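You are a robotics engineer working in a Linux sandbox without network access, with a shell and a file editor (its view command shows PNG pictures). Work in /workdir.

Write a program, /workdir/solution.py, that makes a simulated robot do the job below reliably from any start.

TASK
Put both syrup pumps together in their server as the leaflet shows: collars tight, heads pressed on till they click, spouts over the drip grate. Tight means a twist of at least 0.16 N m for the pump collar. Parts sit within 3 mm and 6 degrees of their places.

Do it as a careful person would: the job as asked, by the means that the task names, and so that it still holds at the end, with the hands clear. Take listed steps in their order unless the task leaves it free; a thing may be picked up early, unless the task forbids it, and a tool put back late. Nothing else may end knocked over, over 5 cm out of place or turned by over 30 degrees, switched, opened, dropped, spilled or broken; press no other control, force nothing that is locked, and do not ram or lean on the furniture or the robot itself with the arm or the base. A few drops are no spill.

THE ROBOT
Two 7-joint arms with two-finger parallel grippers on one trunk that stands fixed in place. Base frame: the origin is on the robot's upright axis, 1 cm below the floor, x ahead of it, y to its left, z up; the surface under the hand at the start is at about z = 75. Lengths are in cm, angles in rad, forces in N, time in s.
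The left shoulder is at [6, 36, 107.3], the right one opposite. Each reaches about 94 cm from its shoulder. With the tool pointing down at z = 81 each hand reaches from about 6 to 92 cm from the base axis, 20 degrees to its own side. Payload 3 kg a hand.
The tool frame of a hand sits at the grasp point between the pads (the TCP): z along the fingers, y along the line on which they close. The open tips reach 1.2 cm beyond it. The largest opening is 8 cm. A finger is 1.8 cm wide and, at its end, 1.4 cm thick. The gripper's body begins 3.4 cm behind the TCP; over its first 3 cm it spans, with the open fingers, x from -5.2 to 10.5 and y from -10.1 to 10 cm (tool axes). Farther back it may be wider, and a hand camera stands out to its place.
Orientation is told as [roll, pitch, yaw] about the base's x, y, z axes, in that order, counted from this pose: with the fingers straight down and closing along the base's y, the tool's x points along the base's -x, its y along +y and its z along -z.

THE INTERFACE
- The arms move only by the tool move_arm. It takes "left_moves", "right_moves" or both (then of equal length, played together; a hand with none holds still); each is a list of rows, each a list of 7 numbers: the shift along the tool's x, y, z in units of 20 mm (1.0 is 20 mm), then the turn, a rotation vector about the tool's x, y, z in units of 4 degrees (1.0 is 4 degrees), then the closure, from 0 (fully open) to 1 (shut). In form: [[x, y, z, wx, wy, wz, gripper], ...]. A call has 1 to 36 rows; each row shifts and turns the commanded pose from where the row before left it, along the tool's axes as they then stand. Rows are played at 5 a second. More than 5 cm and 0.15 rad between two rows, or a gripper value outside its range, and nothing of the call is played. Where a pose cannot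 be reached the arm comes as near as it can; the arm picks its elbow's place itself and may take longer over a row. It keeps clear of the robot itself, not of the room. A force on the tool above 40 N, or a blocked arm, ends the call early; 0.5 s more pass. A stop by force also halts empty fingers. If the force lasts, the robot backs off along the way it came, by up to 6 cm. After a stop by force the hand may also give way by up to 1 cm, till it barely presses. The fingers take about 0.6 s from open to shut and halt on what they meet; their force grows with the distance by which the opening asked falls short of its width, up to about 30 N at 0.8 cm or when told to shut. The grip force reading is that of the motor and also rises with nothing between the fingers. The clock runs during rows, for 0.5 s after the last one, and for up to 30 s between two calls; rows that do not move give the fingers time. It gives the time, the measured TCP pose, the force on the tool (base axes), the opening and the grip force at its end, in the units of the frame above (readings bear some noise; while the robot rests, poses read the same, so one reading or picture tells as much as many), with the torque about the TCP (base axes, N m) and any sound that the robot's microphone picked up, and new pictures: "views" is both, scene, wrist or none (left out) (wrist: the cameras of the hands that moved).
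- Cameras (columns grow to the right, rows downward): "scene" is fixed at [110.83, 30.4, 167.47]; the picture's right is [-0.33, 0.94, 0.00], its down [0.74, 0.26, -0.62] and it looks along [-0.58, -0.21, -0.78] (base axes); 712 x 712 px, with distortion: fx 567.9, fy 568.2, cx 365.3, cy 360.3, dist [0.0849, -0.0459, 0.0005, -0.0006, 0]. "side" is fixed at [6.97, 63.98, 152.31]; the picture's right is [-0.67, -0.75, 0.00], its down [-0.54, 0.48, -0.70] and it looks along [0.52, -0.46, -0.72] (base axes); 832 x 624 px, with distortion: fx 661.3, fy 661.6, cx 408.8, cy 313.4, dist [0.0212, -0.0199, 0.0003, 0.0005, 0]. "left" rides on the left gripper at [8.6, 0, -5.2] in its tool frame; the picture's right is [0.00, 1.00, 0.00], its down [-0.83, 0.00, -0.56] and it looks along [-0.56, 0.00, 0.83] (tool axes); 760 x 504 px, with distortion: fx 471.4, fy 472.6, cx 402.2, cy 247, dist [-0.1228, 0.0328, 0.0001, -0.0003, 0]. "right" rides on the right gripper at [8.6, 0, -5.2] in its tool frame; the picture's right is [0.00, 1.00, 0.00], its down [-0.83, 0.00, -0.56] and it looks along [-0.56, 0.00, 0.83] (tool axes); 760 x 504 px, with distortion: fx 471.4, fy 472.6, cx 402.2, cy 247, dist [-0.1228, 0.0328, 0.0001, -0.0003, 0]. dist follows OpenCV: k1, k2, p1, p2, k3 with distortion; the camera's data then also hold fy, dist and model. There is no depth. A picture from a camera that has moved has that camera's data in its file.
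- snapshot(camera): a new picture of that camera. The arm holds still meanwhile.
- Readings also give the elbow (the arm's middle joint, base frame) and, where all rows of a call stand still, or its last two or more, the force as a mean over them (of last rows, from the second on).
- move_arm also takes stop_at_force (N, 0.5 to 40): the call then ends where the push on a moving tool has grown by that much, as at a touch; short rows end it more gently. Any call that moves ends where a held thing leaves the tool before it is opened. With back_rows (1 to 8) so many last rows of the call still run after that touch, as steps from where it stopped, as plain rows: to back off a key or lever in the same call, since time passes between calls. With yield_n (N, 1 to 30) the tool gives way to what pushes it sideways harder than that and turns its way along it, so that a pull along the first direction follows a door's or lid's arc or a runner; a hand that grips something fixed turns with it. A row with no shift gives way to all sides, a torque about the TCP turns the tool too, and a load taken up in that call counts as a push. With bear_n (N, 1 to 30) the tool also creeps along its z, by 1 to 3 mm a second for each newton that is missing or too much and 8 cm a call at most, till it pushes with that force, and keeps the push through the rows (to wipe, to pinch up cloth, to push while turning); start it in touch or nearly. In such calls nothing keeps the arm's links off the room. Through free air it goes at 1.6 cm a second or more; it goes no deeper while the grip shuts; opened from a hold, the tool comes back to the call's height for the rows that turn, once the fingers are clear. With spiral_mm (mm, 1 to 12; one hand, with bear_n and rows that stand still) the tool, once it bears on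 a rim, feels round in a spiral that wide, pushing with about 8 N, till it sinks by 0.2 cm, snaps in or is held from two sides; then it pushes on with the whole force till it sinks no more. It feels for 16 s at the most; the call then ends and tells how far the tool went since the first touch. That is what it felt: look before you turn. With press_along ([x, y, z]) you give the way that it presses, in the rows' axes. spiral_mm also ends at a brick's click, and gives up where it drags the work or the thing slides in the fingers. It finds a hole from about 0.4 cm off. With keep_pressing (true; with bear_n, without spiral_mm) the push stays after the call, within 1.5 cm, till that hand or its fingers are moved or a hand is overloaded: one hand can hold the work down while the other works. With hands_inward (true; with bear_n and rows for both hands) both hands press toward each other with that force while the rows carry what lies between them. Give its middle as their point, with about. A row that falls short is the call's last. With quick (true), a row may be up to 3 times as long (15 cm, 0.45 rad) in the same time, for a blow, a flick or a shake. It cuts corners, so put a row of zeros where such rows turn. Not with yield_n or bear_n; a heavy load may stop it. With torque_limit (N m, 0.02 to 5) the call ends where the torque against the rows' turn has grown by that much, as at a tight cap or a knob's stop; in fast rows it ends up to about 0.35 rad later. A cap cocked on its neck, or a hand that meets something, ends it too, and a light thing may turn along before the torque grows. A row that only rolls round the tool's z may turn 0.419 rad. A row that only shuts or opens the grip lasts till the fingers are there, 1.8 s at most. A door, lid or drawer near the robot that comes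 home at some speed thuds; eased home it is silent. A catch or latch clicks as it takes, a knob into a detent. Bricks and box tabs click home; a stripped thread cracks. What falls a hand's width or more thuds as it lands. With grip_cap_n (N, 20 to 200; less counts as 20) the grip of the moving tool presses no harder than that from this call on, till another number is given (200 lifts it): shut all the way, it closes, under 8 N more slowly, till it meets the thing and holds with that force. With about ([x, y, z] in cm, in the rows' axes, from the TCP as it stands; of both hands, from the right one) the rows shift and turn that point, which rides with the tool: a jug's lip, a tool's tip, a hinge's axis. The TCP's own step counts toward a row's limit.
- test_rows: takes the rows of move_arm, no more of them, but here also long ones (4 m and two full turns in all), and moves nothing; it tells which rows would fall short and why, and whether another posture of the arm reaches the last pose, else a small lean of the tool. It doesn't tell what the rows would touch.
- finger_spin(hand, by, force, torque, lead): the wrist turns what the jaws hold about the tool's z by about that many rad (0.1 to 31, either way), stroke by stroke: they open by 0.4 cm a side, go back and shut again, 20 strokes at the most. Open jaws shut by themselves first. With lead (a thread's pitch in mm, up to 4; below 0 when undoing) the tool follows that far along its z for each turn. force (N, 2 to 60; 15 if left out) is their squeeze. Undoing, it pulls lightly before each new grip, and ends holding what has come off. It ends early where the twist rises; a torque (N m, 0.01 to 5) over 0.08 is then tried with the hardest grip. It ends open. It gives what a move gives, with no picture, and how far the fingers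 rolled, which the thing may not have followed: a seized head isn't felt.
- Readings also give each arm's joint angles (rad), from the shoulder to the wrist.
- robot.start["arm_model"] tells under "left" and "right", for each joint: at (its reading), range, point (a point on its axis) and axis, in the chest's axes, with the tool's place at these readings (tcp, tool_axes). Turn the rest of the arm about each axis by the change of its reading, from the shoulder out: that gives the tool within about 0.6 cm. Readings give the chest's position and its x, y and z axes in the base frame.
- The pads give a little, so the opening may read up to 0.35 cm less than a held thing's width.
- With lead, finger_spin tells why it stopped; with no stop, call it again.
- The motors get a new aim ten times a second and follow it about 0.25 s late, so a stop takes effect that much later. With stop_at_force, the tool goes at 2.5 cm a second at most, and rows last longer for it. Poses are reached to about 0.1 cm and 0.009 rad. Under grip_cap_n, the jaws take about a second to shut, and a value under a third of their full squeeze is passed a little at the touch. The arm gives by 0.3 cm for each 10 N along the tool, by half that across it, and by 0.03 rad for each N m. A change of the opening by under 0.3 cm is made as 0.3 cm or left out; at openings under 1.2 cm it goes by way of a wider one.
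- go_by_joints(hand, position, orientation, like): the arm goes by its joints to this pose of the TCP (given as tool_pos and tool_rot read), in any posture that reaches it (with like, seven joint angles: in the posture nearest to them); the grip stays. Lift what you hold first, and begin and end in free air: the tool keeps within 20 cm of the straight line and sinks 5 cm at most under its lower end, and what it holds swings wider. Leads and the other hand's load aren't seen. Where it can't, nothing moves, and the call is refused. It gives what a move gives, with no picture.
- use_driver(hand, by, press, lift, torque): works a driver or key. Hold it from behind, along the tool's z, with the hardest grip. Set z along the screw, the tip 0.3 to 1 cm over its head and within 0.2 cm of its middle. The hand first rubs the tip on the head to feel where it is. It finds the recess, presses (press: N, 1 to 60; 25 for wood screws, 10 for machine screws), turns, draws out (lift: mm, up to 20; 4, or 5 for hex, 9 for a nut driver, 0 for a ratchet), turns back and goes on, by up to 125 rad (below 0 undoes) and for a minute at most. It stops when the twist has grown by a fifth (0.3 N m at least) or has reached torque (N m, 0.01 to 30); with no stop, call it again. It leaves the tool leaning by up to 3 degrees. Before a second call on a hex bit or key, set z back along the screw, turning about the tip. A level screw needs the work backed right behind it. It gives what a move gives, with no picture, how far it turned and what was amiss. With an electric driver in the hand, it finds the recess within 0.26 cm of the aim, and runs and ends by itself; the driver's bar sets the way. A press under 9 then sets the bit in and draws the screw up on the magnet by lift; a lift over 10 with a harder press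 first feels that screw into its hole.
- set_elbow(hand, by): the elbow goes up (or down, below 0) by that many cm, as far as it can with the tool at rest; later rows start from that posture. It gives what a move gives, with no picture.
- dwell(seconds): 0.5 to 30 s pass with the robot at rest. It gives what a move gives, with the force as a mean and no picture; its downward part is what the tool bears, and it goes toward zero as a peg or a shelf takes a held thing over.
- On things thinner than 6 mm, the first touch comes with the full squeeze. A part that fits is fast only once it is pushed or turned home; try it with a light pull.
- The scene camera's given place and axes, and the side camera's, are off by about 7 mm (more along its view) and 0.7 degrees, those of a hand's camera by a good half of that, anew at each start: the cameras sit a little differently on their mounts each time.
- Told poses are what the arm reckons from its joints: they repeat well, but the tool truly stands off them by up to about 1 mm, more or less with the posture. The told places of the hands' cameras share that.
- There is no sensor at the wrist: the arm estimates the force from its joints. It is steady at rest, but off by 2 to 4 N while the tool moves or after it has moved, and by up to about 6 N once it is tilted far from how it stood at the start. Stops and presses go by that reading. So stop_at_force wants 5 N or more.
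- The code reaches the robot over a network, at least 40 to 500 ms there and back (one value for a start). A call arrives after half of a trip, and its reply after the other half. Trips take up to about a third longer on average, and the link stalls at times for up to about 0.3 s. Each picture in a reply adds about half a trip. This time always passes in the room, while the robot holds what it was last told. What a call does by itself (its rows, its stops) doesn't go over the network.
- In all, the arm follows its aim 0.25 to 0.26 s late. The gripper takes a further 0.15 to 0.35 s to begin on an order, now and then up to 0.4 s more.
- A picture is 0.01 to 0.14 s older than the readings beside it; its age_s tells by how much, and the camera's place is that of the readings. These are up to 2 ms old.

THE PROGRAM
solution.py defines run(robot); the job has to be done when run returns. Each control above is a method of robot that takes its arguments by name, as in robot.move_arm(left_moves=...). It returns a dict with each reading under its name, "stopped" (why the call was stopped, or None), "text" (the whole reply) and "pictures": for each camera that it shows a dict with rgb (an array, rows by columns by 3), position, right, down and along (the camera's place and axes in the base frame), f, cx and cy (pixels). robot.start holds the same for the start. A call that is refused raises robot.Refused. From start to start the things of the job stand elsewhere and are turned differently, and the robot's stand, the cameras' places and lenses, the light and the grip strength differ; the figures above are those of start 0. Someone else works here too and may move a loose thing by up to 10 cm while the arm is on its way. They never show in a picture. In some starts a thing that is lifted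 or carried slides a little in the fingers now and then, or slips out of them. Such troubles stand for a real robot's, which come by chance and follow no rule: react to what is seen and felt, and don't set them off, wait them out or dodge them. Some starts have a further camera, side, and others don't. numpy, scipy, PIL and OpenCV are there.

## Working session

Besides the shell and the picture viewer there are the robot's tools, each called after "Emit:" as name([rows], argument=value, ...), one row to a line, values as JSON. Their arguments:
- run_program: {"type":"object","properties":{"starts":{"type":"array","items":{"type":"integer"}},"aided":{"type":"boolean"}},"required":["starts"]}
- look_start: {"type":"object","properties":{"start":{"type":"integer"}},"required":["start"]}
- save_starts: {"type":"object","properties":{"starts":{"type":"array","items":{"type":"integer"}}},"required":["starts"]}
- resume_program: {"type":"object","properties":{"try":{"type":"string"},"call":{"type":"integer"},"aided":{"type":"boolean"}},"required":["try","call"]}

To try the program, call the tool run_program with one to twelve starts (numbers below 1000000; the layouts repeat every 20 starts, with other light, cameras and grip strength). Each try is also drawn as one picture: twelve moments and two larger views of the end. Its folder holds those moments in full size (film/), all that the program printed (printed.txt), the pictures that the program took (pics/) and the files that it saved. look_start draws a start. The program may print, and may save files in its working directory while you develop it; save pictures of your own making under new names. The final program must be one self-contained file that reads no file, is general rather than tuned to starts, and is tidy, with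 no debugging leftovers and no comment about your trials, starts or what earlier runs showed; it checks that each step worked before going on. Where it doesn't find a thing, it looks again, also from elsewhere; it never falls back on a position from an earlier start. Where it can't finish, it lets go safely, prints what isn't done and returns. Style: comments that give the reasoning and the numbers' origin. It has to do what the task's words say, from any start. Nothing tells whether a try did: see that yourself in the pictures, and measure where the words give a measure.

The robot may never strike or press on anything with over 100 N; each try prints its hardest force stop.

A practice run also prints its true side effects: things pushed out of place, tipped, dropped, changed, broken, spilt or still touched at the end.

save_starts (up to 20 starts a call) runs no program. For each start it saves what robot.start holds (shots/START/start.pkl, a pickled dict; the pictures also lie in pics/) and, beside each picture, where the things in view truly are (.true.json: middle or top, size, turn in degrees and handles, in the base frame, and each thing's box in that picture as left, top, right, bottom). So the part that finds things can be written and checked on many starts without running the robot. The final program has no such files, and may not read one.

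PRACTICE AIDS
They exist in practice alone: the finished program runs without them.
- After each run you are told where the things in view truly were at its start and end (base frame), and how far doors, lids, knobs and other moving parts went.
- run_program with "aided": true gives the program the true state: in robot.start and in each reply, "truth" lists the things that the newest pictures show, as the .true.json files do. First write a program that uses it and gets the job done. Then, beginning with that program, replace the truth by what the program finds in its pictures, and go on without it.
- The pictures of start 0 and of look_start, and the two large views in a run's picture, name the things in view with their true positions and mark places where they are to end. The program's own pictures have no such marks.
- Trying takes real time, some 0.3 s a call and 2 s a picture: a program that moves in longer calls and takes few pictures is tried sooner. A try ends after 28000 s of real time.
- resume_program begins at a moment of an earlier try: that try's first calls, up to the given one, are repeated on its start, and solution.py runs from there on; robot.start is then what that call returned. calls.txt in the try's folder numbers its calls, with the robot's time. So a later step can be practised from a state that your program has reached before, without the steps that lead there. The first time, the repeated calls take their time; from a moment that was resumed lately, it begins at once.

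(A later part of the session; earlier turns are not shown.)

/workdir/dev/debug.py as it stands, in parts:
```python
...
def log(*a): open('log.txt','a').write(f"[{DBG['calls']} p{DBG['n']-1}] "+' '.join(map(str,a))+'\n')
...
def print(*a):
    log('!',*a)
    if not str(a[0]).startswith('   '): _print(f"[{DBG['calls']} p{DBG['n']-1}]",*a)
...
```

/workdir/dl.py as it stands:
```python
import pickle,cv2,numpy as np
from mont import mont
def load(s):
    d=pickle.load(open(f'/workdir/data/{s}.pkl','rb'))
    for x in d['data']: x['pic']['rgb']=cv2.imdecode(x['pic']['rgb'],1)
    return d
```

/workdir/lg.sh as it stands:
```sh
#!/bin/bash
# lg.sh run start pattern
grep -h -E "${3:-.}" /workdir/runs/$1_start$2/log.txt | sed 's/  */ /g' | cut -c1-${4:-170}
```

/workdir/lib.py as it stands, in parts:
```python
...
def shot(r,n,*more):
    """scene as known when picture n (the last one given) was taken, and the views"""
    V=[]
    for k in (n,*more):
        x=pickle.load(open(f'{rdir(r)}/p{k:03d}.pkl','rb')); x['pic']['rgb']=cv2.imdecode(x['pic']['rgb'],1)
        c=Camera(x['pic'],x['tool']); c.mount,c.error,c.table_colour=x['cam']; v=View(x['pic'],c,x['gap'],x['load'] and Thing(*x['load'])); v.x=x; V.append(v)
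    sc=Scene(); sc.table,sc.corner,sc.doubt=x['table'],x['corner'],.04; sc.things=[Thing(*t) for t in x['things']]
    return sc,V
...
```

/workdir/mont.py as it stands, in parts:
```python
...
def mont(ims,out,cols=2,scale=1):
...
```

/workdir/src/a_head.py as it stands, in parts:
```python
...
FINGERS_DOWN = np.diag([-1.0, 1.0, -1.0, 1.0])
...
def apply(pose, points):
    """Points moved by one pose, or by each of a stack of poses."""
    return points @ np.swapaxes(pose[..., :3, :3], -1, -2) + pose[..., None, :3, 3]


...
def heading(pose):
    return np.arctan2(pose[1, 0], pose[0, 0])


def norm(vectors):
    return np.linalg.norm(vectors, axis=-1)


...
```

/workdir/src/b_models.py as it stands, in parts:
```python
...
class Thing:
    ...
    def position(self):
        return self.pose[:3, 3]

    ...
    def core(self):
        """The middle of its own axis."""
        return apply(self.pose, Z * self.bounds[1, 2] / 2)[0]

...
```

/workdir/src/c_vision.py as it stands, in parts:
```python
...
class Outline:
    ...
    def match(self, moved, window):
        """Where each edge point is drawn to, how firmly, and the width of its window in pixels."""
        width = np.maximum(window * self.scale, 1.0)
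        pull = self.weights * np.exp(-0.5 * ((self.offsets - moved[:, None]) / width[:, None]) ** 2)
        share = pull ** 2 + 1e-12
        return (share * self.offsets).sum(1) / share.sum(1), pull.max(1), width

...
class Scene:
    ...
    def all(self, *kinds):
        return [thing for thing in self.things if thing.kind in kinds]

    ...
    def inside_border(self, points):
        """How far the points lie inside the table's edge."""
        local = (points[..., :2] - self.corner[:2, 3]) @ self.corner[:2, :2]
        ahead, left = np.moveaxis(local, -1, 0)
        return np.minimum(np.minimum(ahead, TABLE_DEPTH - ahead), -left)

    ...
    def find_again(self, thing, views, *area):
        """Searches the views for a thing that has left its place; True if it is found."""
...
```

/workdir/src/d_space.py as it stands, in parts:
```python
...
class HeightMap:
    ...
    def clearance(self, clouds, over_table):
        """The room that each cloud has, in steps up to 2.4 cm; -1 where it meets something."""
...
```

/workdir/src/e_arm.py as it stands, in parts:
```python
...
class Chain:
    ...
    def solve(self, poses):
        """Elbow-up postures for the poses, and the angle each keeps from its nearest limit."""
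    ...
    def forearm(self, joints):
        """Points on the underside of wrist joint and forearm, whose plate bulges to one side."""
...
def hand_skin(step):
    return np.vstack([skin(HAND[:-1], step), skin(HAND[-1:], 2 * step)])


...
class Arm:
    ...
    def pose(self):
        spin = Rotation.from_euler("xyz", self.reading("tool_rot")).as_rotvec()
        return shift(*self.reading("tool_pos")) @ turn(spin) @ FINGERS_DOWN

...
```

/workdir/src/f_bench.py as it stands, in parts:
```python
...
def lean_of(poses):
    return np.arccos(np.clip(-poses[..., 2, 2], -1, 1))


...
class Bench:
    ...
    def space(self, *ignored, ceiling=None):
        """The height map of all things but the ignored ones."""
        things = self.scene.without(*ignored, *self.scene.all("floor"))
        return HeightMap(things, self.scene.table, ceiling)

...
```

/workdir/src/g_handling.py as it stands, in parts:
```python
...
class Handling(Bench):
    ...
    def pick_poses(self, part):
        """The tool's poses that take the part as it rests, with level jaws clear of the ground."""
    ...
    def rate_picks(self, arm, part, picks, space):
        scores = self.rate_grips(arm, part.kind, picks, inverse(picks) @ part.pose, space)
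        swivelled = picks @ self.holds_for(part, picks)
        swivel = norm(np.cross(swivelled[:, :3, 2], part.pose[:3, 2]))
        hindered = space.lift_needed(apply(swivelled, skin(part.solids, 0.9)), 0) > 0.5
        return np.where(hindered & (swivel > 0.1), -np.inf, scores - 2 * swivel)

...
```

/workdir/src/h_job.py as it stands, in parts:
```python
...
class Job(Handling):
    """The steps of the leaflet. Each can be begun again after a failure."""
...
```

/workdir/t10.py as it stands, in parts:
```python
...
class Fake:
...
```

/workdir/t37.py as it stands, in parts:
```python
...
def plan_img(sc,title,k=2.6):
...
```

```bash
cd /workdir && cat src/h_job.py
```

```text
# -------------------------------------------------------------------- the job

TRAY = (0, RECESS_Y)
# The grate lies in its seat, or else up on the tray's rim, 0.7 cm higher: with one side, with one
# end or all round.
GRATE_RESTS = ([UPRIGHT]
               + [shift(0, 0.35 * side, 0.35) @ turn(X * 0.125 * side) for side in (-1, 1)]
               + [shift(x, 0, 0.35) @ turn(Y * -0.035 * np.sign(x)) for x in np.arange(-7.5, 8)]
               + [shift(x, 0, 0.7) for x in range(-8, 9)])
# The wires of its top: the way across them, half their length as sampled, and their places.
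GRATE_WIRES = ((X, 2.3 * Y, (-9.88, 9.88)), (Y, 3 * X, (-2.7, -1.66, -0.55, 0.55, 1.66, 2.7)))
# Push fits take up to 25 N.
FIRM = 29
# With the hand straight over a collar the stem would meet the palm. At this lean, and with the
# pump's axis through this point of the fingertips, it passes 0.5 cm in front of the palm.
COLLAR_LEAN, COLLAR_GRIP = 0.7, (-0.5, 0, FINGER_TIP)
# The collar's thread, and a height at which the pads cover it from its first turn to its last.
PITCH, COLLAR_GRIP_HEIGHT = 0.3, 12.4
STROKE_STEP = np.pi / 24  # a row may turn by 0.15 rad at the most
# The 0.16 N m that the task asks for, and 0.15 N m for the scatter of the torque reading.
TIGHT = 0.31


def lengthwise_push(x):
    """End points, way and height of the push on a grate that lies this far along from its seat.
    The way slopes as the grate does, and so begins above the drying board's pegs."""
    end = X * np.sign(x)
    return [9.65 * end, 9.65 * end - Y / 2], -(abs(x) + 1.8) * (end + 0.07 * Z), TRAY_RIM + 0.3


def wire_contrast(view, pose):
    """How much brighter the grate's wires are than both their sides, 2 mm off, at the best shift of
    up to 7 mm. That leaves out the camera's errors and keeps what a tilt does to their pattern."""
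    contrast, offsets = 0.0, np.arange(-0.9, 0.91, 0.04)
    for across, along, places in GRATE_WIRES:
        lines = (np.add.outer(places, offsets).reshape(-1, 1, 1) * across
                 + np.linspace(-along, along, 30) + 1.7 * Z)
        light = view.colours(view.pixels(apply(pose, lines)))[..., 0]
        light = light.mean(1).reshape(len(places), -1)
        ridges = light[:, 5:-5] - np.maximum(light[:, :-10], light[:, 10:])
        contrast += np.sqrt(ridges.clip(0)).mean(0).max()
    return contrast


class Job(Handling):
    """The steps of the leaflet. Each can be begun again after a failure."""

    def fitted(self, place, *kinds):
        return [part for part in self.scene.all(*kinds or PARTS) if part.fitted == place]

    def frame(self, place):
        """The frame on the table under a place in the server. A barrel has 1.5 mm of play in its
        well, so once it is in, it gives the pump's axis."""
        frame = self.scene.server.pose @ shift(*place)
        for barrel in self.fitted(place, "barrel"):
            frame[:2, 3] = barrel.position[:2]
        return frame

    def targets(self, kind, place):
        """The poses in which the part may be let go."""
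        pose = raised(self.frame(place), PARTS[kind].release)
        if kind != "grate":
            return spun(pose, kind)
        # No finger fits between grate and server, so the grate is laid in with one end still
        # out over the tray's rim, sloping by the rim's 0.7 cm over the 13 cm that are inside.
        # That has to be an end from which a hand can then push it home.
        ends = [end for end in (-1, 1)
                if self.best_path(self.sweeps(*lengthwise_push(7.2 * end)), *self.loose())]
        return np.vstack([spun(pose @ shift(7.2 * end) @ turn(Y * -0.054 * end), kind)
                          for end in ends or (-1, 1)])

    def measure_server(self, views, place):
        # One picture from close by shows too little of the server to tell its turn.
        freedom = ON_THE_TABLE if len(views) > 1 else SIDEWAYS
        if self.scene.refine(self.scene.server, views, freedom) < SEEN:
            self.doubt(self.scene.server)
        for barrel in self.fitted(place, "barrel"):
            self.scene.fit([barrel], views, 0.4, freedom)
            for part in self.fitted(place):
                part.pose[:2, 3] = barrel.position[:2]

    def line_up(self, arm, place, targets):
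        """Brings the held part over its place; returns the tool's pose for letting it go.

        Part and place are measured in the same picture, so the camera's errors drop out.
        """
        kind = arm.load.kind
        height = PARTS[kind].hover - PARTS[kind].release
        in_frame = inverse(self.frame(place)) @ self.carry(arm, targets, height + 1.5)
        for _ in range(4):
            view = self.look(arm)
            if kind != "grate":  # which hides the tray
                self.measure_server([view], place)
            self.measure_load(arm, view)
            target = self.frame(place) @ in_frame
            off = inverse(raised(target, height)) @ view.tool @ arm.load.pose
            goal = target @ inverse(arm.load.pose)
            arm.move(raised(goal, height), 0.5)
            if norm(off[:3, 3]) < 0.3 and norm(rotation_vector(off)) < 0.04:
                return goal
        raise Failed(f"the {kind} can't be lined up")

    def insert(self, kind, place):
        """Fetches a part, lowers it into its place and lets go."""
        for arm in self.arms:
            arm.heard = ""
        targets = self.targets(kind, place)
        arm = self.fetch(kind, targets)
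        goal = self.line_up(arm, place, targets)
        if kind == "barrel":  # only its last centimetre is a close fit
            arm.feel(raised(goal, 1.5), 0.5)
        arm.feel(goal)
        # Plunger and head are push fits. What a push doesn't bring down stands on a rim.
        force = FIRM if kind in ("plunger", "head") else 10
        for options in ({}, {"spiral_mm": 4}) if kind not in ("grate", "ball") else ():
            if arm.pose[2, 3] - goal[2, 3] > 0.4:
                arm.bear_down(force, **options)
        if arm.pose[2, 3] - goal[2, 3] > PARTS[kind].short:
            raise Failed(f"the {kind} did not go in")
        seats = spun(raised(self.frame(place), PARTS[kind].seat), kind)
        pose = arm.pose @ arm.load.pose
        if kind != "grate":
            pose = seats[angle_between(pose, seats).argmin()]
        self.scene.things.append(Thing(kind, pose, fitted=place))
        arm.let_go()

    def approach(self, part, paths, height=5):
        """Brings shut fingers to this height over the start of the best of the paths."""
        plan = self.with_room(partial(self.best_path, np.array(paths), part))
        if not plan:
            raise Failed(f"no hand has room at the {part.kind}")
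        arm, path = plan
        self.travel(arm, raised(path[0], height))
        arm.set_opening(0)
        return arm, path

    def press(self, part):
        """Presses on the part's top with shut fingers; returns how high it is over its seat."""
        top = self.frame(part.fitted)[:3, 3] + Z * (PARTS[part.kind].seat + part.bounds[1, 2])
        arm, (pose,) = self.approach(part, [[tool_pose(top + Z * tip_depth(lean), yaw, lean)]
                                            for lean in (0, 0.6, -0.6) for yaw in YAWS])
        self.measure_server([self.look(arm)], part.fitted)
        pose[:2, 3] = self.frame(part.fitted)[:2, 3]
        arm.move(raised(pose, 4))
        if arm.feel(raised(pose, -1)) > 0.2:
            arm.bear_down(FIRM)
        return arm.pose[2, 3] - pose[2, 3]

    def miss(self, part):
        part.fitted = None
        self.doubt(part)

    def inspect(self, part, distance, freedom):
        """Measures a fitted part from two sides; returns its pose in the frame of its seat."""
        views = self.look_around(self.arms, part, distance, 2)
        self.measure_server(views, part.fitted)
        if self.scene.fit([part], views, 1.0, freedom, self.scene.server.pose[:3, :3]) < SEEN:
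            self.miss(part)
        return inverse(raised(self.frame(part.fitted), PARTS[part.kind].seat)) @ part.pose

    def sweeps(self, points, way, height):
        """The paths that move the fingertips, at this height, along the way up to one of the
        points. All is in the tray's frame."""
        ends = np.vstack([pushing(point + Z * height, way, GRATE_TOP + 0.3 - height)
                          for point in points])
        steps = [shift(*way * left) for left in spaced(-1, 0, 2 / norm(way))]
        return self.frame(TRAY) @ steps @ ends[:, None]

    def sweep(self, grate, points, way, height):
        arm, path = self.approach(grate, self.sweeps(points, way, height))
        self.look(arm)
        arm.descend(raised(path[0], GRATE_TOP + 0.9 - height))
        if arm.feel(path[0]) > 1:
            raise Failed("the hand met something on its way to the grate")
        arm.feel(path[-1], force=10)
        arm.move(shift(*self.frame(TRAY)[:3, :3] @ (Z - unit(way)) / 2) @ arm.pose)

    def locate_grate(self, grate):
        """Returns how it rests. A free fit can't tell its many parallel edges apart, so each way
        is tried on the pictures, which may have its distance 2 mm wrong."""
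        views = self.look_around(self.arms, grate, 28, 2)
        self.measure_server(views, TRAY)
        seat = raised(self.frame(TRAY), RECESS_FLOOR)
        contrasts = [[[wire_contrast(view, raised(seat, error) @ rest) for error in (-0.2, 0, 0.2)]
                      for view in views] for rest in GRATE_RESTS]
        rest = GRATE_RESTS[np.max(contrasts, 2).sum(1).argmax()]
        grate.pose = seat @ rest
        if self.scene.fit([grate], views, 0.4, SIDEWAYS) < SEEN / 2:
            self.miss(grate)
        return rest

    def finish_grate(self, grate):
        """Pushes the grate off the tray's rim until it drops into its seat. Each push ends 0.35 cm
        past the seat, which the play in the tray and the give of the fingers take up."""
        rest = inverse(self.frame(TRAY)) @ grate.pose
        for _ in range(5):
            x, y = rest[:2, 3]
            along = np.outer((0, -3, 3, -6, 6), X)
            if abs(x) > 0.25:
                self.sweep(grate, *lengthwise_push(x))
            elif y < -0.1:
                self.sweep(grate, along - 2.45 * Y, 2.5 * Y, TRAY_RIM + 0.3)
            else:  # no finger fits behind it, so it is drawn forward by its top
                self.sweep(grate, along - 2 * Y, -1.5 * Y, GRATE_TOP - 0.2)
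            grate.pose = raised(self.frame(TRAY), RECESS_FLOOR)
            rest = self.locate_grate(grate)
            if rest is UPRIGHT:
                return
        raise Failed("the grate does not lie flat in its tray")

    def finish_barrel(self, barrel):
        if abs(self.inspect(barrel, 28, (0.3, 0.3, 0.3, 0, 0, 0.05))[2, 3]) > 0.35:
            raise Failed("the barrel does not sit in its well")

    def look_into_bore(self, part):
        """Seen from straight above, the bore ends in a black hole in a black seat. The ball has to
        cover the hole and the spring the seat, and both are about as light as the bore's wall."""
        frame = self.frame(part.fitted)
        eye = frame[:3, 3] + Z * (NECK_TOP + 20)
        arm, _ = self.approach(part, [[looking(eye, 0, yaw, lean)]
                                      for lean in (0.3, 0.6, 0.85) for yaw in YAWS], 0)
        view = self.look(arm)
        self.measure_server([view], part.fitted)
        radii = np.array([0.2 if part.kind == "ball" else 1.15, 1.5])
        rings = apply(self.frame(part.fitted), radii[:, None, None] * circle(24) + Z * BORE_BOTTOM)
        covered, wall = view.colours(view.pixels(rings))[..., 0].mean(1)
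        if covered < wall - 0.7:
            self.miss(part)

    def finish_plunger(self, part):
        """Only a pump with all its parts in order ends at the right height."""
        height = self.press(part)
        if abs(height) > 0.45:
            raise Failed(f"the {part.kind} ends {height:+.1f} cm from its seat")

    def finish_head(self, head):
        if "snap" not in "".join(arm.heard for arm in self.arms):
            self.finish_plunger(head)
        # At 2.5 degrees the middle of the spout is 2 of the 3 mm allowed out of place.
        if abs(heading(self.inspect(head, 28, (0.3, 0.3, 0.3, 0, 0, 0.1)))) > np.radians(2.5):
            self.turn_spout(head)
            raise Failed("the spout was not over the grate")

    def turn_spout(self, head):
        seats, pump = self.targets("head", head.fitted), self.fitted(head.fitted)
        if plan := self.plan([head], seats, *pump):
            _, arm, grip = plan
            self.travel(arm, raised(grip, 5))
            arm.set_opening(PARTS["head"].width + SPARE_OPENING)
            if arm.feel(grip, 0.5) < 0.5:
                arm.set_opening(0, grip_cap_n=200)
                arm.play(straight(arm.aim, seats[0] @ inverse(head.pose) @ grip, 0.2, 0.03))
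                head.pose = seats[0]
                arm.let_go()

    def collar_pose(self, place, yaw, sunk=0.0):
        point = self.frame(place)[:3, 3] + Z * (COLLAR_GRIP_HEIGHT - sunk)
        return tool_pose(point, yaw, COLLAR_LEAN) @ inverse(shift(*COLLAR_GRIP))

    def plan_stroke(self, place, opening, *ignored):
        """The arm, and its longest clockwise run of yaws round the pump, or None."""
        space, runs = self.space(*self.fitted(place), *ignored), []
        poses = np.array([self.collar_pose(place, yaw) for yaw in np.arange(48) * STROKE_STEP])
        for arm in self.arms:
            scores = self.rate(arm, poses, opening, space)
            by_twist = sorted(zip(arm.chain.polar(poses)[:, 5], scores), reverse=True)
            for least in (2.6, 2.0, 0):
                for free, run in itertools.groupby(by_twist, lambda entry: entry[1] >= least):
                    yaws = np.array(list(run))[:, 0]
                    if free and len(yaws) > 3:
                        runs.append((min(len(yaws) - 1, 16) * (1 + least / 3), arm, yaws))
        if not runs:
            return None
        _, arm, yaws = max(runs, key=lambda run: run[0] - (run[1] in self.parked))
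        spare = max(len(yaws) - 17, 0) // 2
        return arm, yaws[spare:len(yaws) - spare]

    def reach_round_collar(self, arm, place, yaw):
        self.travel(arm, raised(self.collar_pose(place, yaw), 8))
        arm.set_opening(PARTS["collar"].width + SPARE_OPENING)
        self.measure_server([self.look(arm)], place)
        arm.move(raised(self.collar_pose(place, yaw), 7))
        arm.descend(self.collar_pose(place, yaw))

    def turn_collar(self, arm, place, yaws):
        """One stroke and the way back. Returns the twist at its end, as the torque that goes when
        the fingers open; the reading itself is off by up to 0.4 N m."""
        arm.move(self.collar_pose(place, yaws[0]))
        arm.set_opening(0, grip_cap_n=24)
        if not arm.spans(PARTS["collar"].width):
            raise Failed("the fingers did not close on the collar")
        if trouble := arm.play([self.collar_pose(place, yaw, (yaws[0] - yaw) / (2 * np.pi) * PITCH)
                                for yaw in yaws[1:]]):
            raise Failed(trouble)
        axis = self.frame(place)[:3, 3]
        held = arm.twist_about(axis)
        arm.let_go()
        twist = held - arm.twist_about(axis)
        if trouble := arm.play([self.collar_pose(place, yaw) for yaw in yaws[::-1]]):
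            raise Failed(trouble)
        return twist

    def finish_collar(self, collar):
        """Screws the collar down stroke by stroke. A light grip is a clutch that spares the
        thread: the pads slip at 0.7 N m at the most."""
        place, opening = collar.fitted, PARTS["collar"].width + SPARE_OPENING
        to_go = self.inspect(collar, 22, UP_AND_DOWN)[2, 3] / PITCH * 2 * np.pi
        plan = self.with_room(partial(self.plan_stroke, place, opening))
        if not plan:
            raise Failed("no hand has room to turn the collar")
        arm, yaws = plan
        posture, twists = np.full(7, np.inf), []
        # The twist at which the pads slip varies round the collar, so the last, short strokes
        # differ in length. Two of them have to be firm.
        for short in itertools.cycle(range(3, 7)):
            if sum(twist > TIGHT for twist in twists[-5:]) >= 2:
                break
            if to_go < -4 * np.pi:
                raise Failed("the collar does not come tight")
            if abs(arm.reading("joint angles") - posture).max() > 0.4:  # the elbow drifts
                self.reach_round_collar(arm, place, yaws[0])
                posture = arm.reading("joint angles")
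            stroke = yaws[:1 + max(int(to_go / STROKE_STEP), short)]
            twists.append(self.turn_collar(arm, place, stroke))
            to_go -= stroke[0] - stroke[-1]
        if abs(self.inspect(collar, 22, UP_AND_DOWN)[2, 3]) > 0.2:
            raise Failed("the collar is not down on its seat")

    def complete(self, kind, place):
        """Fits one part and checks it, beginning again where something goes wrong."""
        finish = {"grate": self.finish_grate, "barrel": self.finish_barrel,
                  "ball": self.look_into_bore, "spring": self.look_into_bore,
                  "plunger": self.finish_plunger, "collar": self.finish_collar,
                  "head": self.finish_head}[kind]
        for attempt in range(14):
            try:
                if attempt:
                    self.recover()
                if not self.fitted(place, kind):
                    self.insert(kind, place)
                return finish(*self.fitted(place, kind))
            except Lost:
                raise
            except Failed as failure:
                print(f"{kind}: {failure}")
        raise Failed(f"the {kind} could not be fitted")

    def stand_clear(self, arm):
        if arm.load and not arm.has_lost_load:
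            self.put_down(arm)
        arm.let_go()
        self.park(arm)


def run(robot):
    job = Job(robot)
    steps = [("grate", TRAY)] + [(kind, well) for kind in list(PARTS)[1:] for well in WELLS]
    try:
        job.find_everything()
        while steps:
            job.complete(*steps[0])
            steps.pop(0)
        job.complete("head", WELLS[0])  # looks at it again, since the hand has worked beside it
        print("Both pumps are put together.")
    except Failed as failure:
        left = ", ".join(kind for kind, _ in steps) or "the last check of the heads"
        print(f"Stopped: {failure}. Not done: {left}.")
    for arm in sorted(job.arms, key=lambda arm: not arm.load):
        try:
            job.stand_clear(arm)
        except Failed as failure:
            print(f"The {arm.hand} hand is not clear: {failure}.")
```

```bash
cd /workdir && cat t69.py; cat t37.py | head -40; cat lib.py | head -80; ls runs/048_start111 | grep -v pkl; ls runs/048_start111/*.pkl | tail -3
```

```text
from t10 import *
import t37
sc,V=shot('042_116',54); d=load(16); j=Job(Fake(d)); j.scene=sc
s=[t for t in sc.all('spring') if not t.fitted][0]; sc.find_again(s,shot('042_116',52,53,54)[1],s.position[:2],(16,16))
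print(s.core-Z*sc.table,s.pose[:3,2],apply(inverse(sc.server.pose),s.core),apply(inverse(sc.all('leaflet')[0].pose),s.core))
P=j.pick_poses(s); sp=j.space(s); print(len(P))
for a in j.arms:
    q,sl=a.chain.solve(P); h=sp.clearance(apply(P,hand_skin(.9)),.6); f=sp.clearance(a.chain.forearm(q),.6)
    for k in np.flatnonzero(h>=0): print(a.hand,lean_of(P[k]).round(1),heading(P[k]@FINGERS_DOWN).round(2),sl[k].round(2),h[k],f[k])
cv2.imwrite('v/a.png',t37.plan_img(sc,''))
for th,pt,way in j.nudges([s]):
    steps=np.array([shift(*way*x) for x in spaced(0,1,2/norm(way))]); g=sc.with_contents(th); tr=j.space(*g).lift_needed(apply(steps[1:],th.foot),.4).max()
    sc.displace(th,way); h=j.can_be_taken(s); sc.displace(th,-way)
    if tr<.7: print(th.kind,way.round(),h,end=' | ')
from t35 import *
def plan_img(sc,title,k=2.6):
    im=np.full((int(110*k),int(150*k),3),255,np.uint8); f=lambda p:(int((75-p[1])*k),int((112-p[0])*k))
    col=dict(ball=(255,0,0),spring=(255,0,255),plunger=(0,140,0),collar=(0,160,200),head=(0,0,255))
    for t in sc.things:
        if t.kind=='floor': continue
        for s in t.solids: cv2.polylines(im,[cv2.convexHull(np.array([f(p) for p in apply(t.pose@s.frame,s.skin(.5))]))],True,col.get(t.kind,(0,0,0)))
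    cv2.polylines(im,[np.array([f(p) for p in apply(sc.corner,np.array([[0,-150,0],[0,0,0],[70,0,0],[70,-150,0.]]))])],False,(150,150,150))
    for y in(-36,36): cv2.circle(im,f((6,y)),int(6*k),(0,0,0),2)
    cv2.putText(im,title,(5,18),0,.6,(0,0,200),2); return im
if __name__=='__main__':
    ims=[]
    for a in sys.argv[1:]:
        seed=int(a.split(':')[0].lstrip('L')); job,sc=setup(seed%20 if a[0]=="L" else 0)
        if a[0]!="L": layout(seed)(sc)
        ims.append(plan_img(sc,a))
    mont(ims,"v/a.png",5,1)
import glob
exec(''.join(open(f).read() for f in sorted(glob.glob('/workdir/src/*.py'))))
from dl import *
np.set_printoptions(precision=2,suppress=True,linewidth=200)
NAMES='TABLE WHITE BLACK STEEL MIRROR HOLE SHADE RED LABEL BLUE COIL PAPER FOOD ROBOT'.split()
def kind_of(t):
    if 'leaflet' in t['name']: return 'leaflet'
    return {'syrup server':'server','drip grate':'grate','valve ball':'ball','drying board':'board','syrup pump leaflet':'leaflet','wrapped waffle':'waffle','applesauce cup':'cup'}.get(t['name'],t['name'].replace('pump ',''))
def from_truth(t):
    k=kind_of(t)
    if k not in SHAPES: return None
    P=shift(t['centre'][0],t['centre'][1],t['foot_top_z'][0])@turn(Z*np.radians(t['yaw']))
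    if k=='head': P=P@shift(y=4.2,z=.1)
    if k=='ball': P=shift(*t['centre'])@shift(z=-.8)
    x=Thing(k,P); x.t=t; x.lying=k!='ball' and t['tilt']>30
    return x
def views_of(d):
    cams={}; V=[]
    for x in d['data']:
        if x['hand'] not in cams: cams[x['hand']]=Camera(x['pic'],x['tool'])
        v=View(x['pic'],cams[x['hand']],x['gap']); v.x=x; v.hand=x['hand']; v.tag=x['tag']; V.append(v)
    return cams,V
def truth_of(V):
    seen={}
    for v in V:
        for t in v.x['truth']: seen[t['name'],tuple(np.round(t['centre']))]=t
    return [x for x in map(from_truth,seen.values()) if x]
def err(th,T):
    c=[t for t in T if t.kind==th.kind]
    if not c: return np.full(3,99.),99,None
    f=lambda t:(apply(th.pose,Z*th.bounds[1,2]/2)[0]-t.t['centre']) if t.lying else th.position-t.position
    t=min(c,key=lambda t:norm(f(t))); per=RESTS[th.kind][0][1]
    a=np.degrees(wrap(np.arctan2(th.pose[1,0],th.pose[0,0])-np.radians(t.t['yaw']),per)) if per and not t.lying else 0
    if t.lying!=(th.pose[2,2]<.7): a=90
    return f(t),a,t
def draw(v,things,world=None,crop=None,size=None):
    k=3; im=cv2.resize(v.rgb[...,::-1].copy(),None,fx=k,fy=k,interpolation=cv2.INTER_CUBIC)
    for t in things:
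        if not v.may_show(t): continue
        o=Outline(t,v,world or things,.3)
        if not len(o.points): continue
        w=o.match(np.zeros(len(o.points)),.04)[1]
        for p,x in zip(o.pixels,w): cv2.circle(im,tuple(np.rint((p+.5)*k-.5).astype(int).tolist()),2 if crop is not None else 4,(0,255,0) if x>.3 else (0,0,255),-1)
    if crop is not None:
        c=(v.pixels(crop.middle)[0]+.5)*k; r=int(max(crop.radius*1.25,2)*470/norm(crop.middle-v.eye)*k)
        im=cv2.resize(cv2.getRectSubPix(im,(2*r,2*r),tuple(c.tolist())),(size,size),interpolation=cv2.INTER_AREA)
    return im
def restore(s):
    d=load(s); cams,V=views_of(d); r=pickle.load(open(f'/workdir/data/sv{s}.pkl','rb')); sc=Scene(); sc.doubt=.04; sc.table=r['table']; sc.corner=r['border']; sc.things=[Thing(*t) for t in r['things']]
    for h,c in cams.items(): c.error,c.table_colour=r['cams'][h]
    return d,cams,V,sc
def topdown(sc,V,T=(),k=3):
    G=lattice(np.arange(120,5,-1/k),np.arange(80,-90,-1/k),[sc.table])[:,:,0]; A=[]
    for v in V:
        p=v.pixels(G); a=sample(v.rgb,p).astype(np.float32); a[~v.shows(p)]=np.nan; A.append(a)
    import warnings; warnings.simplefilter('ignore')
    im=np.nan_to_num(np.nanmedian(A,0))[...,::-1].astype(np.uint8).copy()
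    im[abs(sc.inside_border(G))<.2]=(0,255,255); f=lambda p:(int((80-p[1])*k),int((120-p[0])*k))
    for t in sc.things:
        P=apply(t.pose,lattice(*t.bounds.T).reshape(-1,3)); cv2.polylines(im,[cv2.convexHull(np.array([f(p) for p in P]))],True,(0,255,0))
    for t in T: cv2.circle(im,f(t.position),2,(255,0,255),-1)
    return im
def rdir(r): return glob.glob(f'/workdir/runs/{r}*')[0] if '_' not in r else '/workdir/runs/'+r.replace('_','_start')
def shot(r,n,*more):
    """scene as known when picture n (the last one given) was taken, and the views"""
    V=[]
    for k in (n,*more):
        x=pickle.load(open(f'{rdir(r)}/p{k:03d}.pkl','rb')); x['pic']['rgb']=cv2.imdecode(x['pic']['rgb'],1)
        c=Camera(x['pic'],x['tool']); c.mount,c.error,c.table_colour=x['cam']; v=View(x['pic'],c,x['gap'],x['load'] and Thing(*x['load'])); v.x=x; V.append(v)
    sc=Scene(); sc.table,sc.corner,sc.doubt=x['table'],x['corner'],.04; sc.things=[Thing(*t) for t in x['things']]
    return sc,V
def show(r,ns,cols=3,scale=.25,edges=True,out='v/a.png'):
    ims=[]
    for n in ns:
        sc,(v,)=shot(*(n if isinstance(n,tuple) else (r,n))); th=[t for t in sc.things if t.kind not in('floor','leaflet')]+v.in_hand[1:]
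        im=draw(v,th if edges else [],sc.things); cv2.putText(im,str(n),(20,90),0,3,(0,255,255),6); ims.append(im)
    mont(ims,out,cols,scale)
def survey_of(r,ns=range(2,16)):
    sc,V=shot(r,*ns); cams={}
    for v in V: v.camera=cams.setdefault(v.x['hand'],v.camera); v.hand=v.x['hand']
calls.txt
film
film.png
log.txt
pics
printed.txt
solution.py
runs/048_start111/state48.pkl
runs/048_start111/state553.pkl
runs/048_start111/state93.pkl
```

```bash
cd /workdir && cat > t72.py <<'E'
from t10 import *
import t37
sc,V=shot('048_111',86,87,88); d=load(11); j=Job(Fake(d)); j.scene=sc
s=[t for t in sc.all('collar') if not t.fitted][0]; sc.find_again(s,V,s.position[:2],(16,16))
print(s.core-Z*sc.table,s.pose[:3,2], sc.inside_border(s.core[None]))
P=j.pick_poses(s); sp=j.space(s); print(len(P))
for a in j.arms[:1]:
    q,sl=a.chain.solve(P); h=sp.clearance(apply(P,hand_skin(.9)),.6); f=sp.clearance(a.chain.forearm(q),.6); r=j.rate_picks(a,s,P,sp)
    for k in np.flatnonzero(sl>-.5): print(a.hand,lean_of(P[k]).round(2),heading(P[k]@FINGERS_DOWN).round(2),sl[k].round(2),h[k],f[k],r[k],q[k])
sc0,_=shot('048_111',17)
mont([t37.plan_img(sc0,'start'),t37.plan_img(sc,'end'),t37.plan_img(shot('048_113',17)[0],'113 start'),t37.plan_img(shot('048_113',94)[0],'113')],'v/a.png',4,1)
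E
python3 t72.py 2>&1 | cut -c1-170 | head -40; ./lg.sh 048 113 'way|pick |!|push|found' 200 | tail -42
```

```text
[94.34 37.85  1.11] [ 0. -0. -1.] [15.84]
240
left 0.6 -3.14 -0.13 -1.0 -1.0 -inf [-0.02  1.62  0.    0.42  0.03  0.5  -3.18]
left 0.6 -0.0 -0.13 -1.0 -1.0 -inf [-0.02  1.62  0.    0.42  0.03  0.5  -0.04]
left 0.8 -3.14 0.06 -1.0 -1.0 -inf [-0.01  1.53  0.    0.7   0.09  0.11 -3.24]
left 0.8 -2.88 0.07 -1.0 -1.0 -inf [-0.05  1.54  0.    0.62 -0.68  0.25 -2.32]
left 0.8 -2.62 -0.14 -1.0 -1.0 -inf [-0.    1.63  0.    0.41 -0.81  0.51 -2.02]
left 0.8 2.88 -0.39 -1.0 -1.0 -inf [-0.    1.54  0.    0.6   0.73  0.28 -4.04]
left 0.8 -0.26 0.05 -1.0 -1.0 -inf [-0.    1.54  0.    0.6   0.73  0.28 -0.9 ]
left 0.8 0.0 0.06 -1.0 -1.0 -inf [-0.01  1.53  0.    0.7   0.09  0.11 -0.1 ]
left 0.8 0.26 0.07 -1.0 -1.0 -inf [-0.05  1.54  0.    0.62 -0.68  0.25  0.82]
left 0.8 0.52 -0.14 -1.0 -1.0 -inf [-0.    1.63  0.    0.41 -0.81  0.51  1.12]
left 0.95 -2.88 0.09 -1.0 -1.0 -inf [-0.08  1.51  0.    0.64 -1.28  0.15 -1.76]
left 0.95 -2.62 0.11 -1.0 -1.0 -inf [-0.01  1.48  0.    0.66 -1.3   0.42 -1.55]
[92 p22] pick barrel left [67.31 25.6 73.09] lean 0.0 
[102 p24] way barrel (18, [5, 5, 14, 14, 14])
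[120 p28] pick barrel left [50.25 38.59 73.09] lean 0.0 
[130 p30] way barrel (39, [3, 3, 3, 3, 3, 3, 3, 14, 14, 14])
[149 p34] pick ball left [ 61.57 -14.48 73.09] lean 0.0 
[160 p36] way ball (31, [10, 10, 10, 10, 10, 10, 14, 14])
[175 p39] pick ball left [ 28.32 -23.93 73.09] lean 0.2 
[186 p41] way ball (31, [11, 11, 11, 11, 11, 11, 13, 14])
[201 p44] pick spring left [34.57 -8.96 73.09] lean 0.0 
[212 p46] way spring (43, [8, 8, 8, 8, 8, 8, 8, 8, 10, 15, 15])
[228 p49] pick spring right [62.12 0.24 73.09] lean 0.2 
[242 p51] way spring (14, [13, 13, 15, 15])
[243 p51] ! spring: the spring is no longer between the fingers
[256 p54] found spring p52 [57.86 -2.05 1.11] [-0.04 0.05 -0.1 ] a0.0 t90/90
[256 p54] push server right [-4. 0.01 0. ] 0.0
[264 p55] ! spring: the server was pushed, so that the spring can be taken
[276 p58] found server p56 [43.42 10.12 5.6 ] [ 0.02 0.02 -0.11] a0.4 t0/0
[276 p58] pick spring right [56.01 -3.32 74.2 ] lean 0.2 lies
[287 p60] way spring (20, [16, 15, 17, 19, 22])
[288 p60] ! spring: the spring is no longer between the fingers
[299 p63] found spring p61 [66.17 2.84 1.11] [ 0.07 0.04 -0.1 ] a0.0 t90/90
[299 p63] pick spring right [64.58 4.44 74.2 ] lean 0.2 lies
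[310 p65] way spring (19, [15, 14, 15, 18, 22])
[317 p66] ! spring: the server is not seen where it was
[322 p67] ! spring: the spring is no longer between the fingers
[333 p70] found server p68 [43.41 10.11 5.6 ] [ 0.01 0.01 -0.11] a0.5 t0/0
[342 p73] found spring p71 [66.7 7.16 1.11] [ 0. 0.06 -0.1 ] a0.0 t90/90
[342 p73] pick spring left [66.08 4.99 74.2 ] lean 0.8 lies
[356 p75] way spring (51, [16, 15, 15, 15, 14, 14, 14, 14, 14, 14, 15, 15, 15])
[365 p76] ! spring: the collar is not seen where it was
[376 p79] found collar p77 [54.36 49.96 1.1 ] [-0.04 0.06 -0.11] a0.0 t0/0
[376 p79] way spring (42, [11, 11, 11, 12, 12, 13, 13, 14, 14, 15, 15])
[377 p79] ! spring: the spring is no longer between the fingers
[388 p82] found spring p80 [74.52 48.7 1.11] [ 0.02 0.1 -0.1 ] a0.0 t90/90
[388 p82] pick spring left [73.01 47.02 74.2 ] lean 0.8 lies
[399 p84] way spring (39, [15, 14, 12, 11, 11, 10, 10, 12, 15, 15])
[418 p87] pick plunger right [ 61.9 -22.16 73.09] lean 0.0 
[433 p89] way plunger (37, [4, 4, 4, 4, 4, 4, 4, 14, 15, 16])
[457 p92] pick plunger left [28.23 -9.04 73.09] lean 0.0 
[474 p94] way plunger (25, [9, 9, 9, 9, 14, 15, 16])
[475 p94] ! plunger: the plunger is no longer between the fingers
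[637 p143] ! Stopped: the plunger is nowhere to be seen. Not done: plunger, collar, collar, head, head.
```

View /workdir/v/a.png

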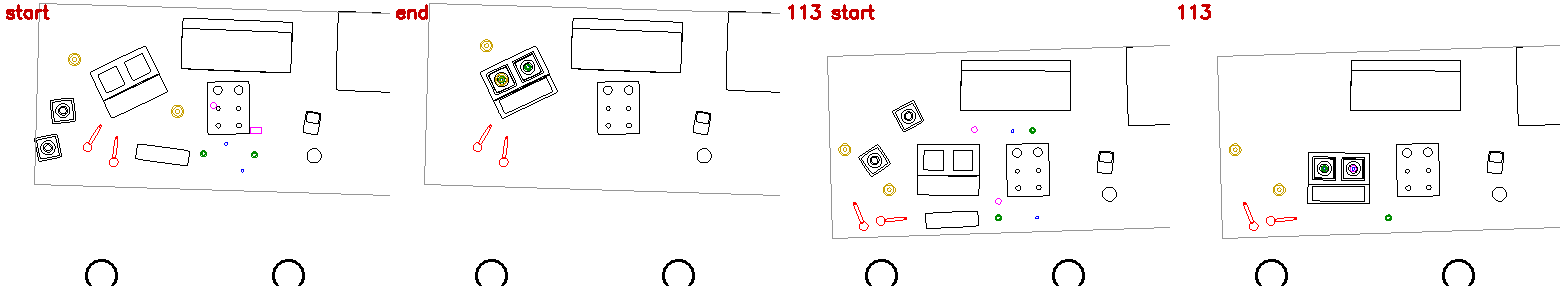

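```bash
cd /workdir && cat > t73.py <<'E'
import glob,re,pickle,sys,numpy as np,os
from lib import *
for f in sorted(glob.glob('runs/0[234]*/log.txt')):
    L=open(f).read().splitlines(); d=os.path.dirname(f)
    for i,l in enumerate(L):
        m=re.match(r'\[(\d+) p(\d+)\] ! (\w+): the (\w+) is not seen',l)
        if not m: continue
        k=m[4]; n=int(m[2])
        g=next((x for x in L[i+1:i+30] if f'found {k}' in x or 'LOST' in x),None)
        try: x=pickle.load(open(f'{d}/p{n:03d}.pkl','rb'))
        except Exception: continue
        if not g or 'LOST' in g: print(d[5:],m[3],k,'LOST'); continue
        p=np.array(re.search(r'p\d+ \[([^\]]+)\]',g)[1].split(),float)
        ds=[norm((Thing(*t).middle-p)[:2]) for t in x['things'] if t[0]==k]
        if ds: print(d[5:].replace('start',''),f'p{n}','step',m[3],'| thing',k,'moved %.1f'%min(ds),'load',x['load'] and x['load'][0])
E
python3 t73.py 2>&1 | cut -c1-120 | tail -90
```

```text
025_start2 spring spring LOST
025_start2 spring spring LOST
025_start2 spring spring LOST
025_start2 spring spring LOST
025_start2 spring spring LOST
025_start2 spring spring LOST
025_start2 spring spring LOST
025_start5 grate plunger LOST
025_start5 grate plunger LOST
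025_start6 barrel barrel LOST
025_start8 ball ball LOST
025_start8 collar collar LOST
025_start8 collar server LOST
025_start9 ball ball LOST
025_start9 ball ball LOST
025_start9 ball ball LOST
025_start9 ball ball LOST
025_start9 ball ball LOST
025_start9 ball ball LOST
025_start9 ball ball LOST
025_start9 ball ball LOST
029_start7 collar collar LOST
030_start7 collar collar LOST
031_start22 grate grate LOST
031_start22 barrel board LOST
031_start33 grate grate LOST
031_start34 barrel barrel LOST
031_start34 spring plunger LOST
031_start36 barrel barrel LOST
031_start36 collar grate LOST
031_start36 collar grate LOST
031_start36 collar grate LOST
031_start36 collar grate LOST
031_start36 collar grate LOST
031_start36 collar grate LOST
031_start36 collar grate LOST
031_start36 collar grate LOST
031_start39 barrel barrel LOST
031_start39 barrel server LOST
035_start42 grate server LOST
035_start42 barrel barrel LOST
035_start42 spring server LOST
035_start42 collar collar LOST
035_start44 spring spring LOST
035_start44 collar collar LOST
035_start58 barrel server LOST
036_start56 head head LOST
037_start56 head head LOST
038_61 p66 step barrel | thing barrel moved 0.0 load None
038_61 p71 step barrel | thing barrel moved 0.0 load None
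038_61 p76 step barrel | thing barrel moved 0.0 load None
038_61 p81 step barrel | thing barrel moved 0.0 load None
038_61 p86 step barrel | thing barrel moved 0.0 load None
038_61 p91 step barrel | thing barrel moved 0.0 load None
038_61 p96 step barrel | thing barrel moved 0.0 load None
038_61 p101 step barrel | thing barrel moved 0.0 load None
038_61 p106 step barrel | thing barrel moved 0.0 load None
038_61 p111 step barrel | thing barrel moved 0.0 load None
038_61 p117 step barrel | thing head moved 0.6 load barrel
038_61 p195 step plunger | thing plunger moved 0.4 load None
038_61 p243 step head | thing head moved 9.0 load None
038_63 p17 step grate | thing grate moved 2.9 load None
038_66 p20 step grate | thing grate moved 8.4 load None
038_66 p50 step barrel | thing plunger moved 0.0 load None
038_66 p102 step spring | thing plunger moved 0.1 load None
038_66 p172 step collar | thing collar moved 0.0 load None
038_66 p189 step collar | thing collar moved 0.0 load None
038_start66 collar collar LOST
038_start66 head head LOST
041_100 p32 step barrel | thing server moved 0.1 load None
041_100 p37 step barrel | thing barrel moved 9.6 load None
041_102 p20 step grate | thing grate moved 8.7 load None
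041_102 p62 step spring | thing plunger moved 0.0 load None
041_104 p30 step barrel | thing barrel moved 9.0 load None
041_105 p19 step grate | thing plunger moved 0.0 load grate
041_108 p48 step spring | thing plunger moved 0.0 load None
041_109 p27 step barrel | thing barrel moved 5.4 load None
042_110 p66 step collar | thing collar moved 6.9 load None
042_start114 ball ball LOST
042_115 p27 step barrel | thing barrel moved 8.3 load None
042_119 p74 step collar | thing server moved 0.0 load None
044_start112 Stopped ball LOST
048_101 p83 step collar | thing collar moved 0.1 load None
048_113 p66 step spring | thing server moved 0.0 load spring
048_113 p76 step spring | thing collar moved 0.1 load spring
048_114 p27 step barrel | thing barrel moved 8.8 load None
048_114 p54 step spring | thing plunger moved 0.1 load None
048_116 p62 step plunger | thing collar moved 0.1 load plunger
048_116 p94 step head | thing head moved 6.7 load None
048_117 p38 step barrel | thing barrel moved 8.4 load None
```

```bash
cd /workdir && cat > t74.py <<'E'
import glob,pickle,numpy as np,os
for d in sorted(glob.glob('runs/0[234]*')):
    F=sorted(glob.glob(d+'/p[0-9]*.pkl'))
    if len(F)<30: continue
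    out={}
    for tag,fs in(('a',F[:14]),('b',F[::-1][:25])):
        for f in fs:
            try: x=pickle.load(open(f,'rb'))
            except Exception: continue
            for t in x.get('truth',[]):
                if any(w in t['name'] for w in('server','board','leaflet','cup','waffle')): out.setdefault((t['name'],tag),np.array(t['centre']))
    mv={n:round(float(np.linalg.norm(out[n,'a']-out[n,'b'])),1) for n,t in out if t=='a' and (n,'b') in out}
    print(d[5:].replace('start',''),len(mv),{k:v for k,v in mv.items() if v>1},end=' ; ')
E
python3 t74.py 2>&1 | cut -c1-4000; df -h /workdir | tail -1
```

```text
020_1 3 {} ; 020_3 3 {} ; 020_4 2 {} ; 022_4 2 {} ; 022_5 3 {} ; 022_6 5 {} ; 025_0 3 {} ; 025_1 3 {} ; 025_10 3 {} ; 025_11 2 {} ; 025_2 5 {'drying board': 4.7} ; 025_5 3 {} ; 025_6 3 {} ; 025_7 3 {} ; 025_8 3 {} ; 025_9 4 {} ; 026_4 3 {} ; 030_7 4 {} ; 031_22 3 {'drying board': 4.9} ; 031_32 3 {} ; 031_33 3 {} ; 031_34 3 {} ; 031_35 3 {} ; 031_36 3 {} ; 031_39 3 {} ; 035_42 3 {} ; 035_43 3 {} ; 035_44 4 {'syrup server': 2.2} ; 035_49 2 {} ; 035_56 5 {} ; 035_57 5 {} ; 035_58 4 {} ; 035_59 5 {} ; 036_56 2 {} ; 037_56 5 {} ; 038_61 5 {'syrup server': 3.6} ; 038_63 1 {'syrup server': 3.3} ; 038_66 5 {'syrup server': 3.2} ; 038_69 3 {} ; 039_63 1 {} ; 039_76 3 {} ; 040_63 5 {} ; 040_69 4 {} ; 041_100 3 {} ; 041_101 5 {} ; 041_102 3 {} ; 041_103 3 {} ; 041_104 3 {} ; 041_105 3 {} ; 041_106 3 {} ; 041_107 3 {} ; 041_108 3 {} ; 041_109 2 {} ; 042_110 4 {} ; 042_111 2 {} ; 042_112 3 {} ; 042_113 5 {} ; 042_114 5 {} ; 042_115 3 {} ; 042_116 5 {} ; 042_117 5 {} ; 042_118 3 {} ; 042_119 3 {} ; 048_101 3 {} ; 048_111 4 {} ; 048_113 5 {'syrup server': 3.2} ; 048_114 3 {} ; 048_116 4 {} ; 048_117 4 {} ; 
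/dev/vda        252G   13G   70G  15% /
```

```bash
cd /workdir && cat src/d_space.py; cat src/a_head.py | head -40; cat t70.py
```

```text
# ---------------------------------------------------------------- free space

class HeightMap:
    """The tops of the known things. What lies above it can also be reached from straight above."""

    CELL = 0.2
    CORNER = np.array([-10.0, -100.0])
    CELLS = (700, 1000)

    def __init__(self, things, table, ceiling=None):
        self.table = table
        self.tops = np.full(self.CELLS, ceiling or -np.inf, np.float32)
        self.grown = {}
        for thing in things:
            outline = apply(thing.pose, lattice(*thing.bounds.T).reshape(-1, 3))
            (i0, j0), (i1, j1) = self.cell(outline.min(0)), self.cell(outline.max(0))
            cells = lattice(np.arange(i0, i1 + 1), np.arange(j0, j1 + 1)).reshape(-1, 2)
            sky = np.c_[self.CORNER + cells * self.CELL, np.full(len(cells), 200.0)]
            depth = cast([thing], sky, np.tile(-Z, (len(cells), 1)))[0]
            self.tops[tuple(cells.T)] = np.maximum(self.tops[tuple(cells.T)], 200 - depth)

    def cell(self, points):
        index = np.rint((points[..., :2] - self.CORNER) / self.CELL).astype(int)
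        return tuple(np.clip(index[..., k], 0, self.CELLS[k] - 1) for k in (0, 1))

    def height(self, points, margin=0.0):
        """The highest top within `margin` of each point; -inf over the bare table."""
        if margin not in self.grown:
            size = 2 * round(margin / self.CELL) + 1
            disc = cv2.getStructuringElement(cv2.MORPH_ELLIPSE, (size, size))
            self.grown[margin] = cv2.dilate(self.tops, disc)
        return self.grown[margin][self.cell(points)]

    def lift_needed(self, clouds, margin):
        """How far each cloud of points has to rise to keep `margin` from every thing."""
        return (self.height(clouds, margin) + margin - clouds[..., 2]).max(-1)

    def is_clear(self, clouds, margin):
        return self.lift_needed(clouds, margin).max() <= 0

    def clearance(self, clouds, over_table):
        """The room that each cloud has, in steps up to 2.4 cm; -1 where it meets something."""
        room = np.full(len(clouds), -1.0)
        alive = np.flatnonzero(clouds[..., 2].min(-1) > self.table + over_table)
        for margin in (0.0, 0.2, 0.4, 0.8, 1.4, 2.4):
            alive = alive[self.lift_needed(clouds[alive], margin) <= 0]
            room[alive] = margin
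        return room


"""Puts both syrup pumps together in their server, in the order of the leaflet:
grate, barrels, balls, springs, plungers, collars, heads.

Every thing is a small model of boxes, cylinders and balls. The same models are
fitted to the hand cameras' pictures and drawn into a height map, against which
every grip and path is planned. Lengths are in cm, angles in rad, forces in N.
"""
import itertools
from dataclasses import dataclass
from functools import cache, cached_property, partial

import cv2
import numpy as np
from scipy import ndimage
from scipy.spatial.transform import Rotation


class Failed(Exception):
    """A step did not work; the text says what was seen or felt."""


class Stuck(Failed):
    """The arm did not get where it was sent."""


class Lost(Failed):
    """A needed thing was looked for everywhere, so there is no use in trying again."""


# --------------------------------------------------------------------- poses

X, Y, Z = np.eye(3)
# The tool's axes at zero roll, pitch and yaw.
FINGERS_DOWN = np.diag([-1.0, 1.0, -1.0, 1.0])


def shift(x=0.0, y=0.0, z=0.0):
    pose = np.eye(4)
    pose[:3, 3] = x, y, z
    return pose
from t10 import *
import t37
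W=[]; w0=Bench.low_way
def lw(s,a,g):
    t0=time.time(); r=w0(s,a,g); LOG.append(f'{len(r)}' if r else 'NONE')
    if r: W.append((a.load.kind,apply(np.array(r),a.load.core)[:,0]))
    return r
Bench.low_way=lw
for s in map(int,sys.argv[1:]):
    W.clear(); im=t37.plan_img(restore(s)[3],str(s)); dry(s); k=2.6
    col=dict(ball=(255,0,0),spring=(255,0,255),plunger=(0,140,0),collar=(0,160,200),head=(0,0,255))
    for kind,P in W: cv2.polylines(im,[np.array([(int((75-p[1])*k),int((112-p[0])*k)) for p in P])],False,col.get(kind,(120,120,120)),2 if kind=='ball' else 1)
    cv2.imwrite(f'v/w{s}.png',im)
```

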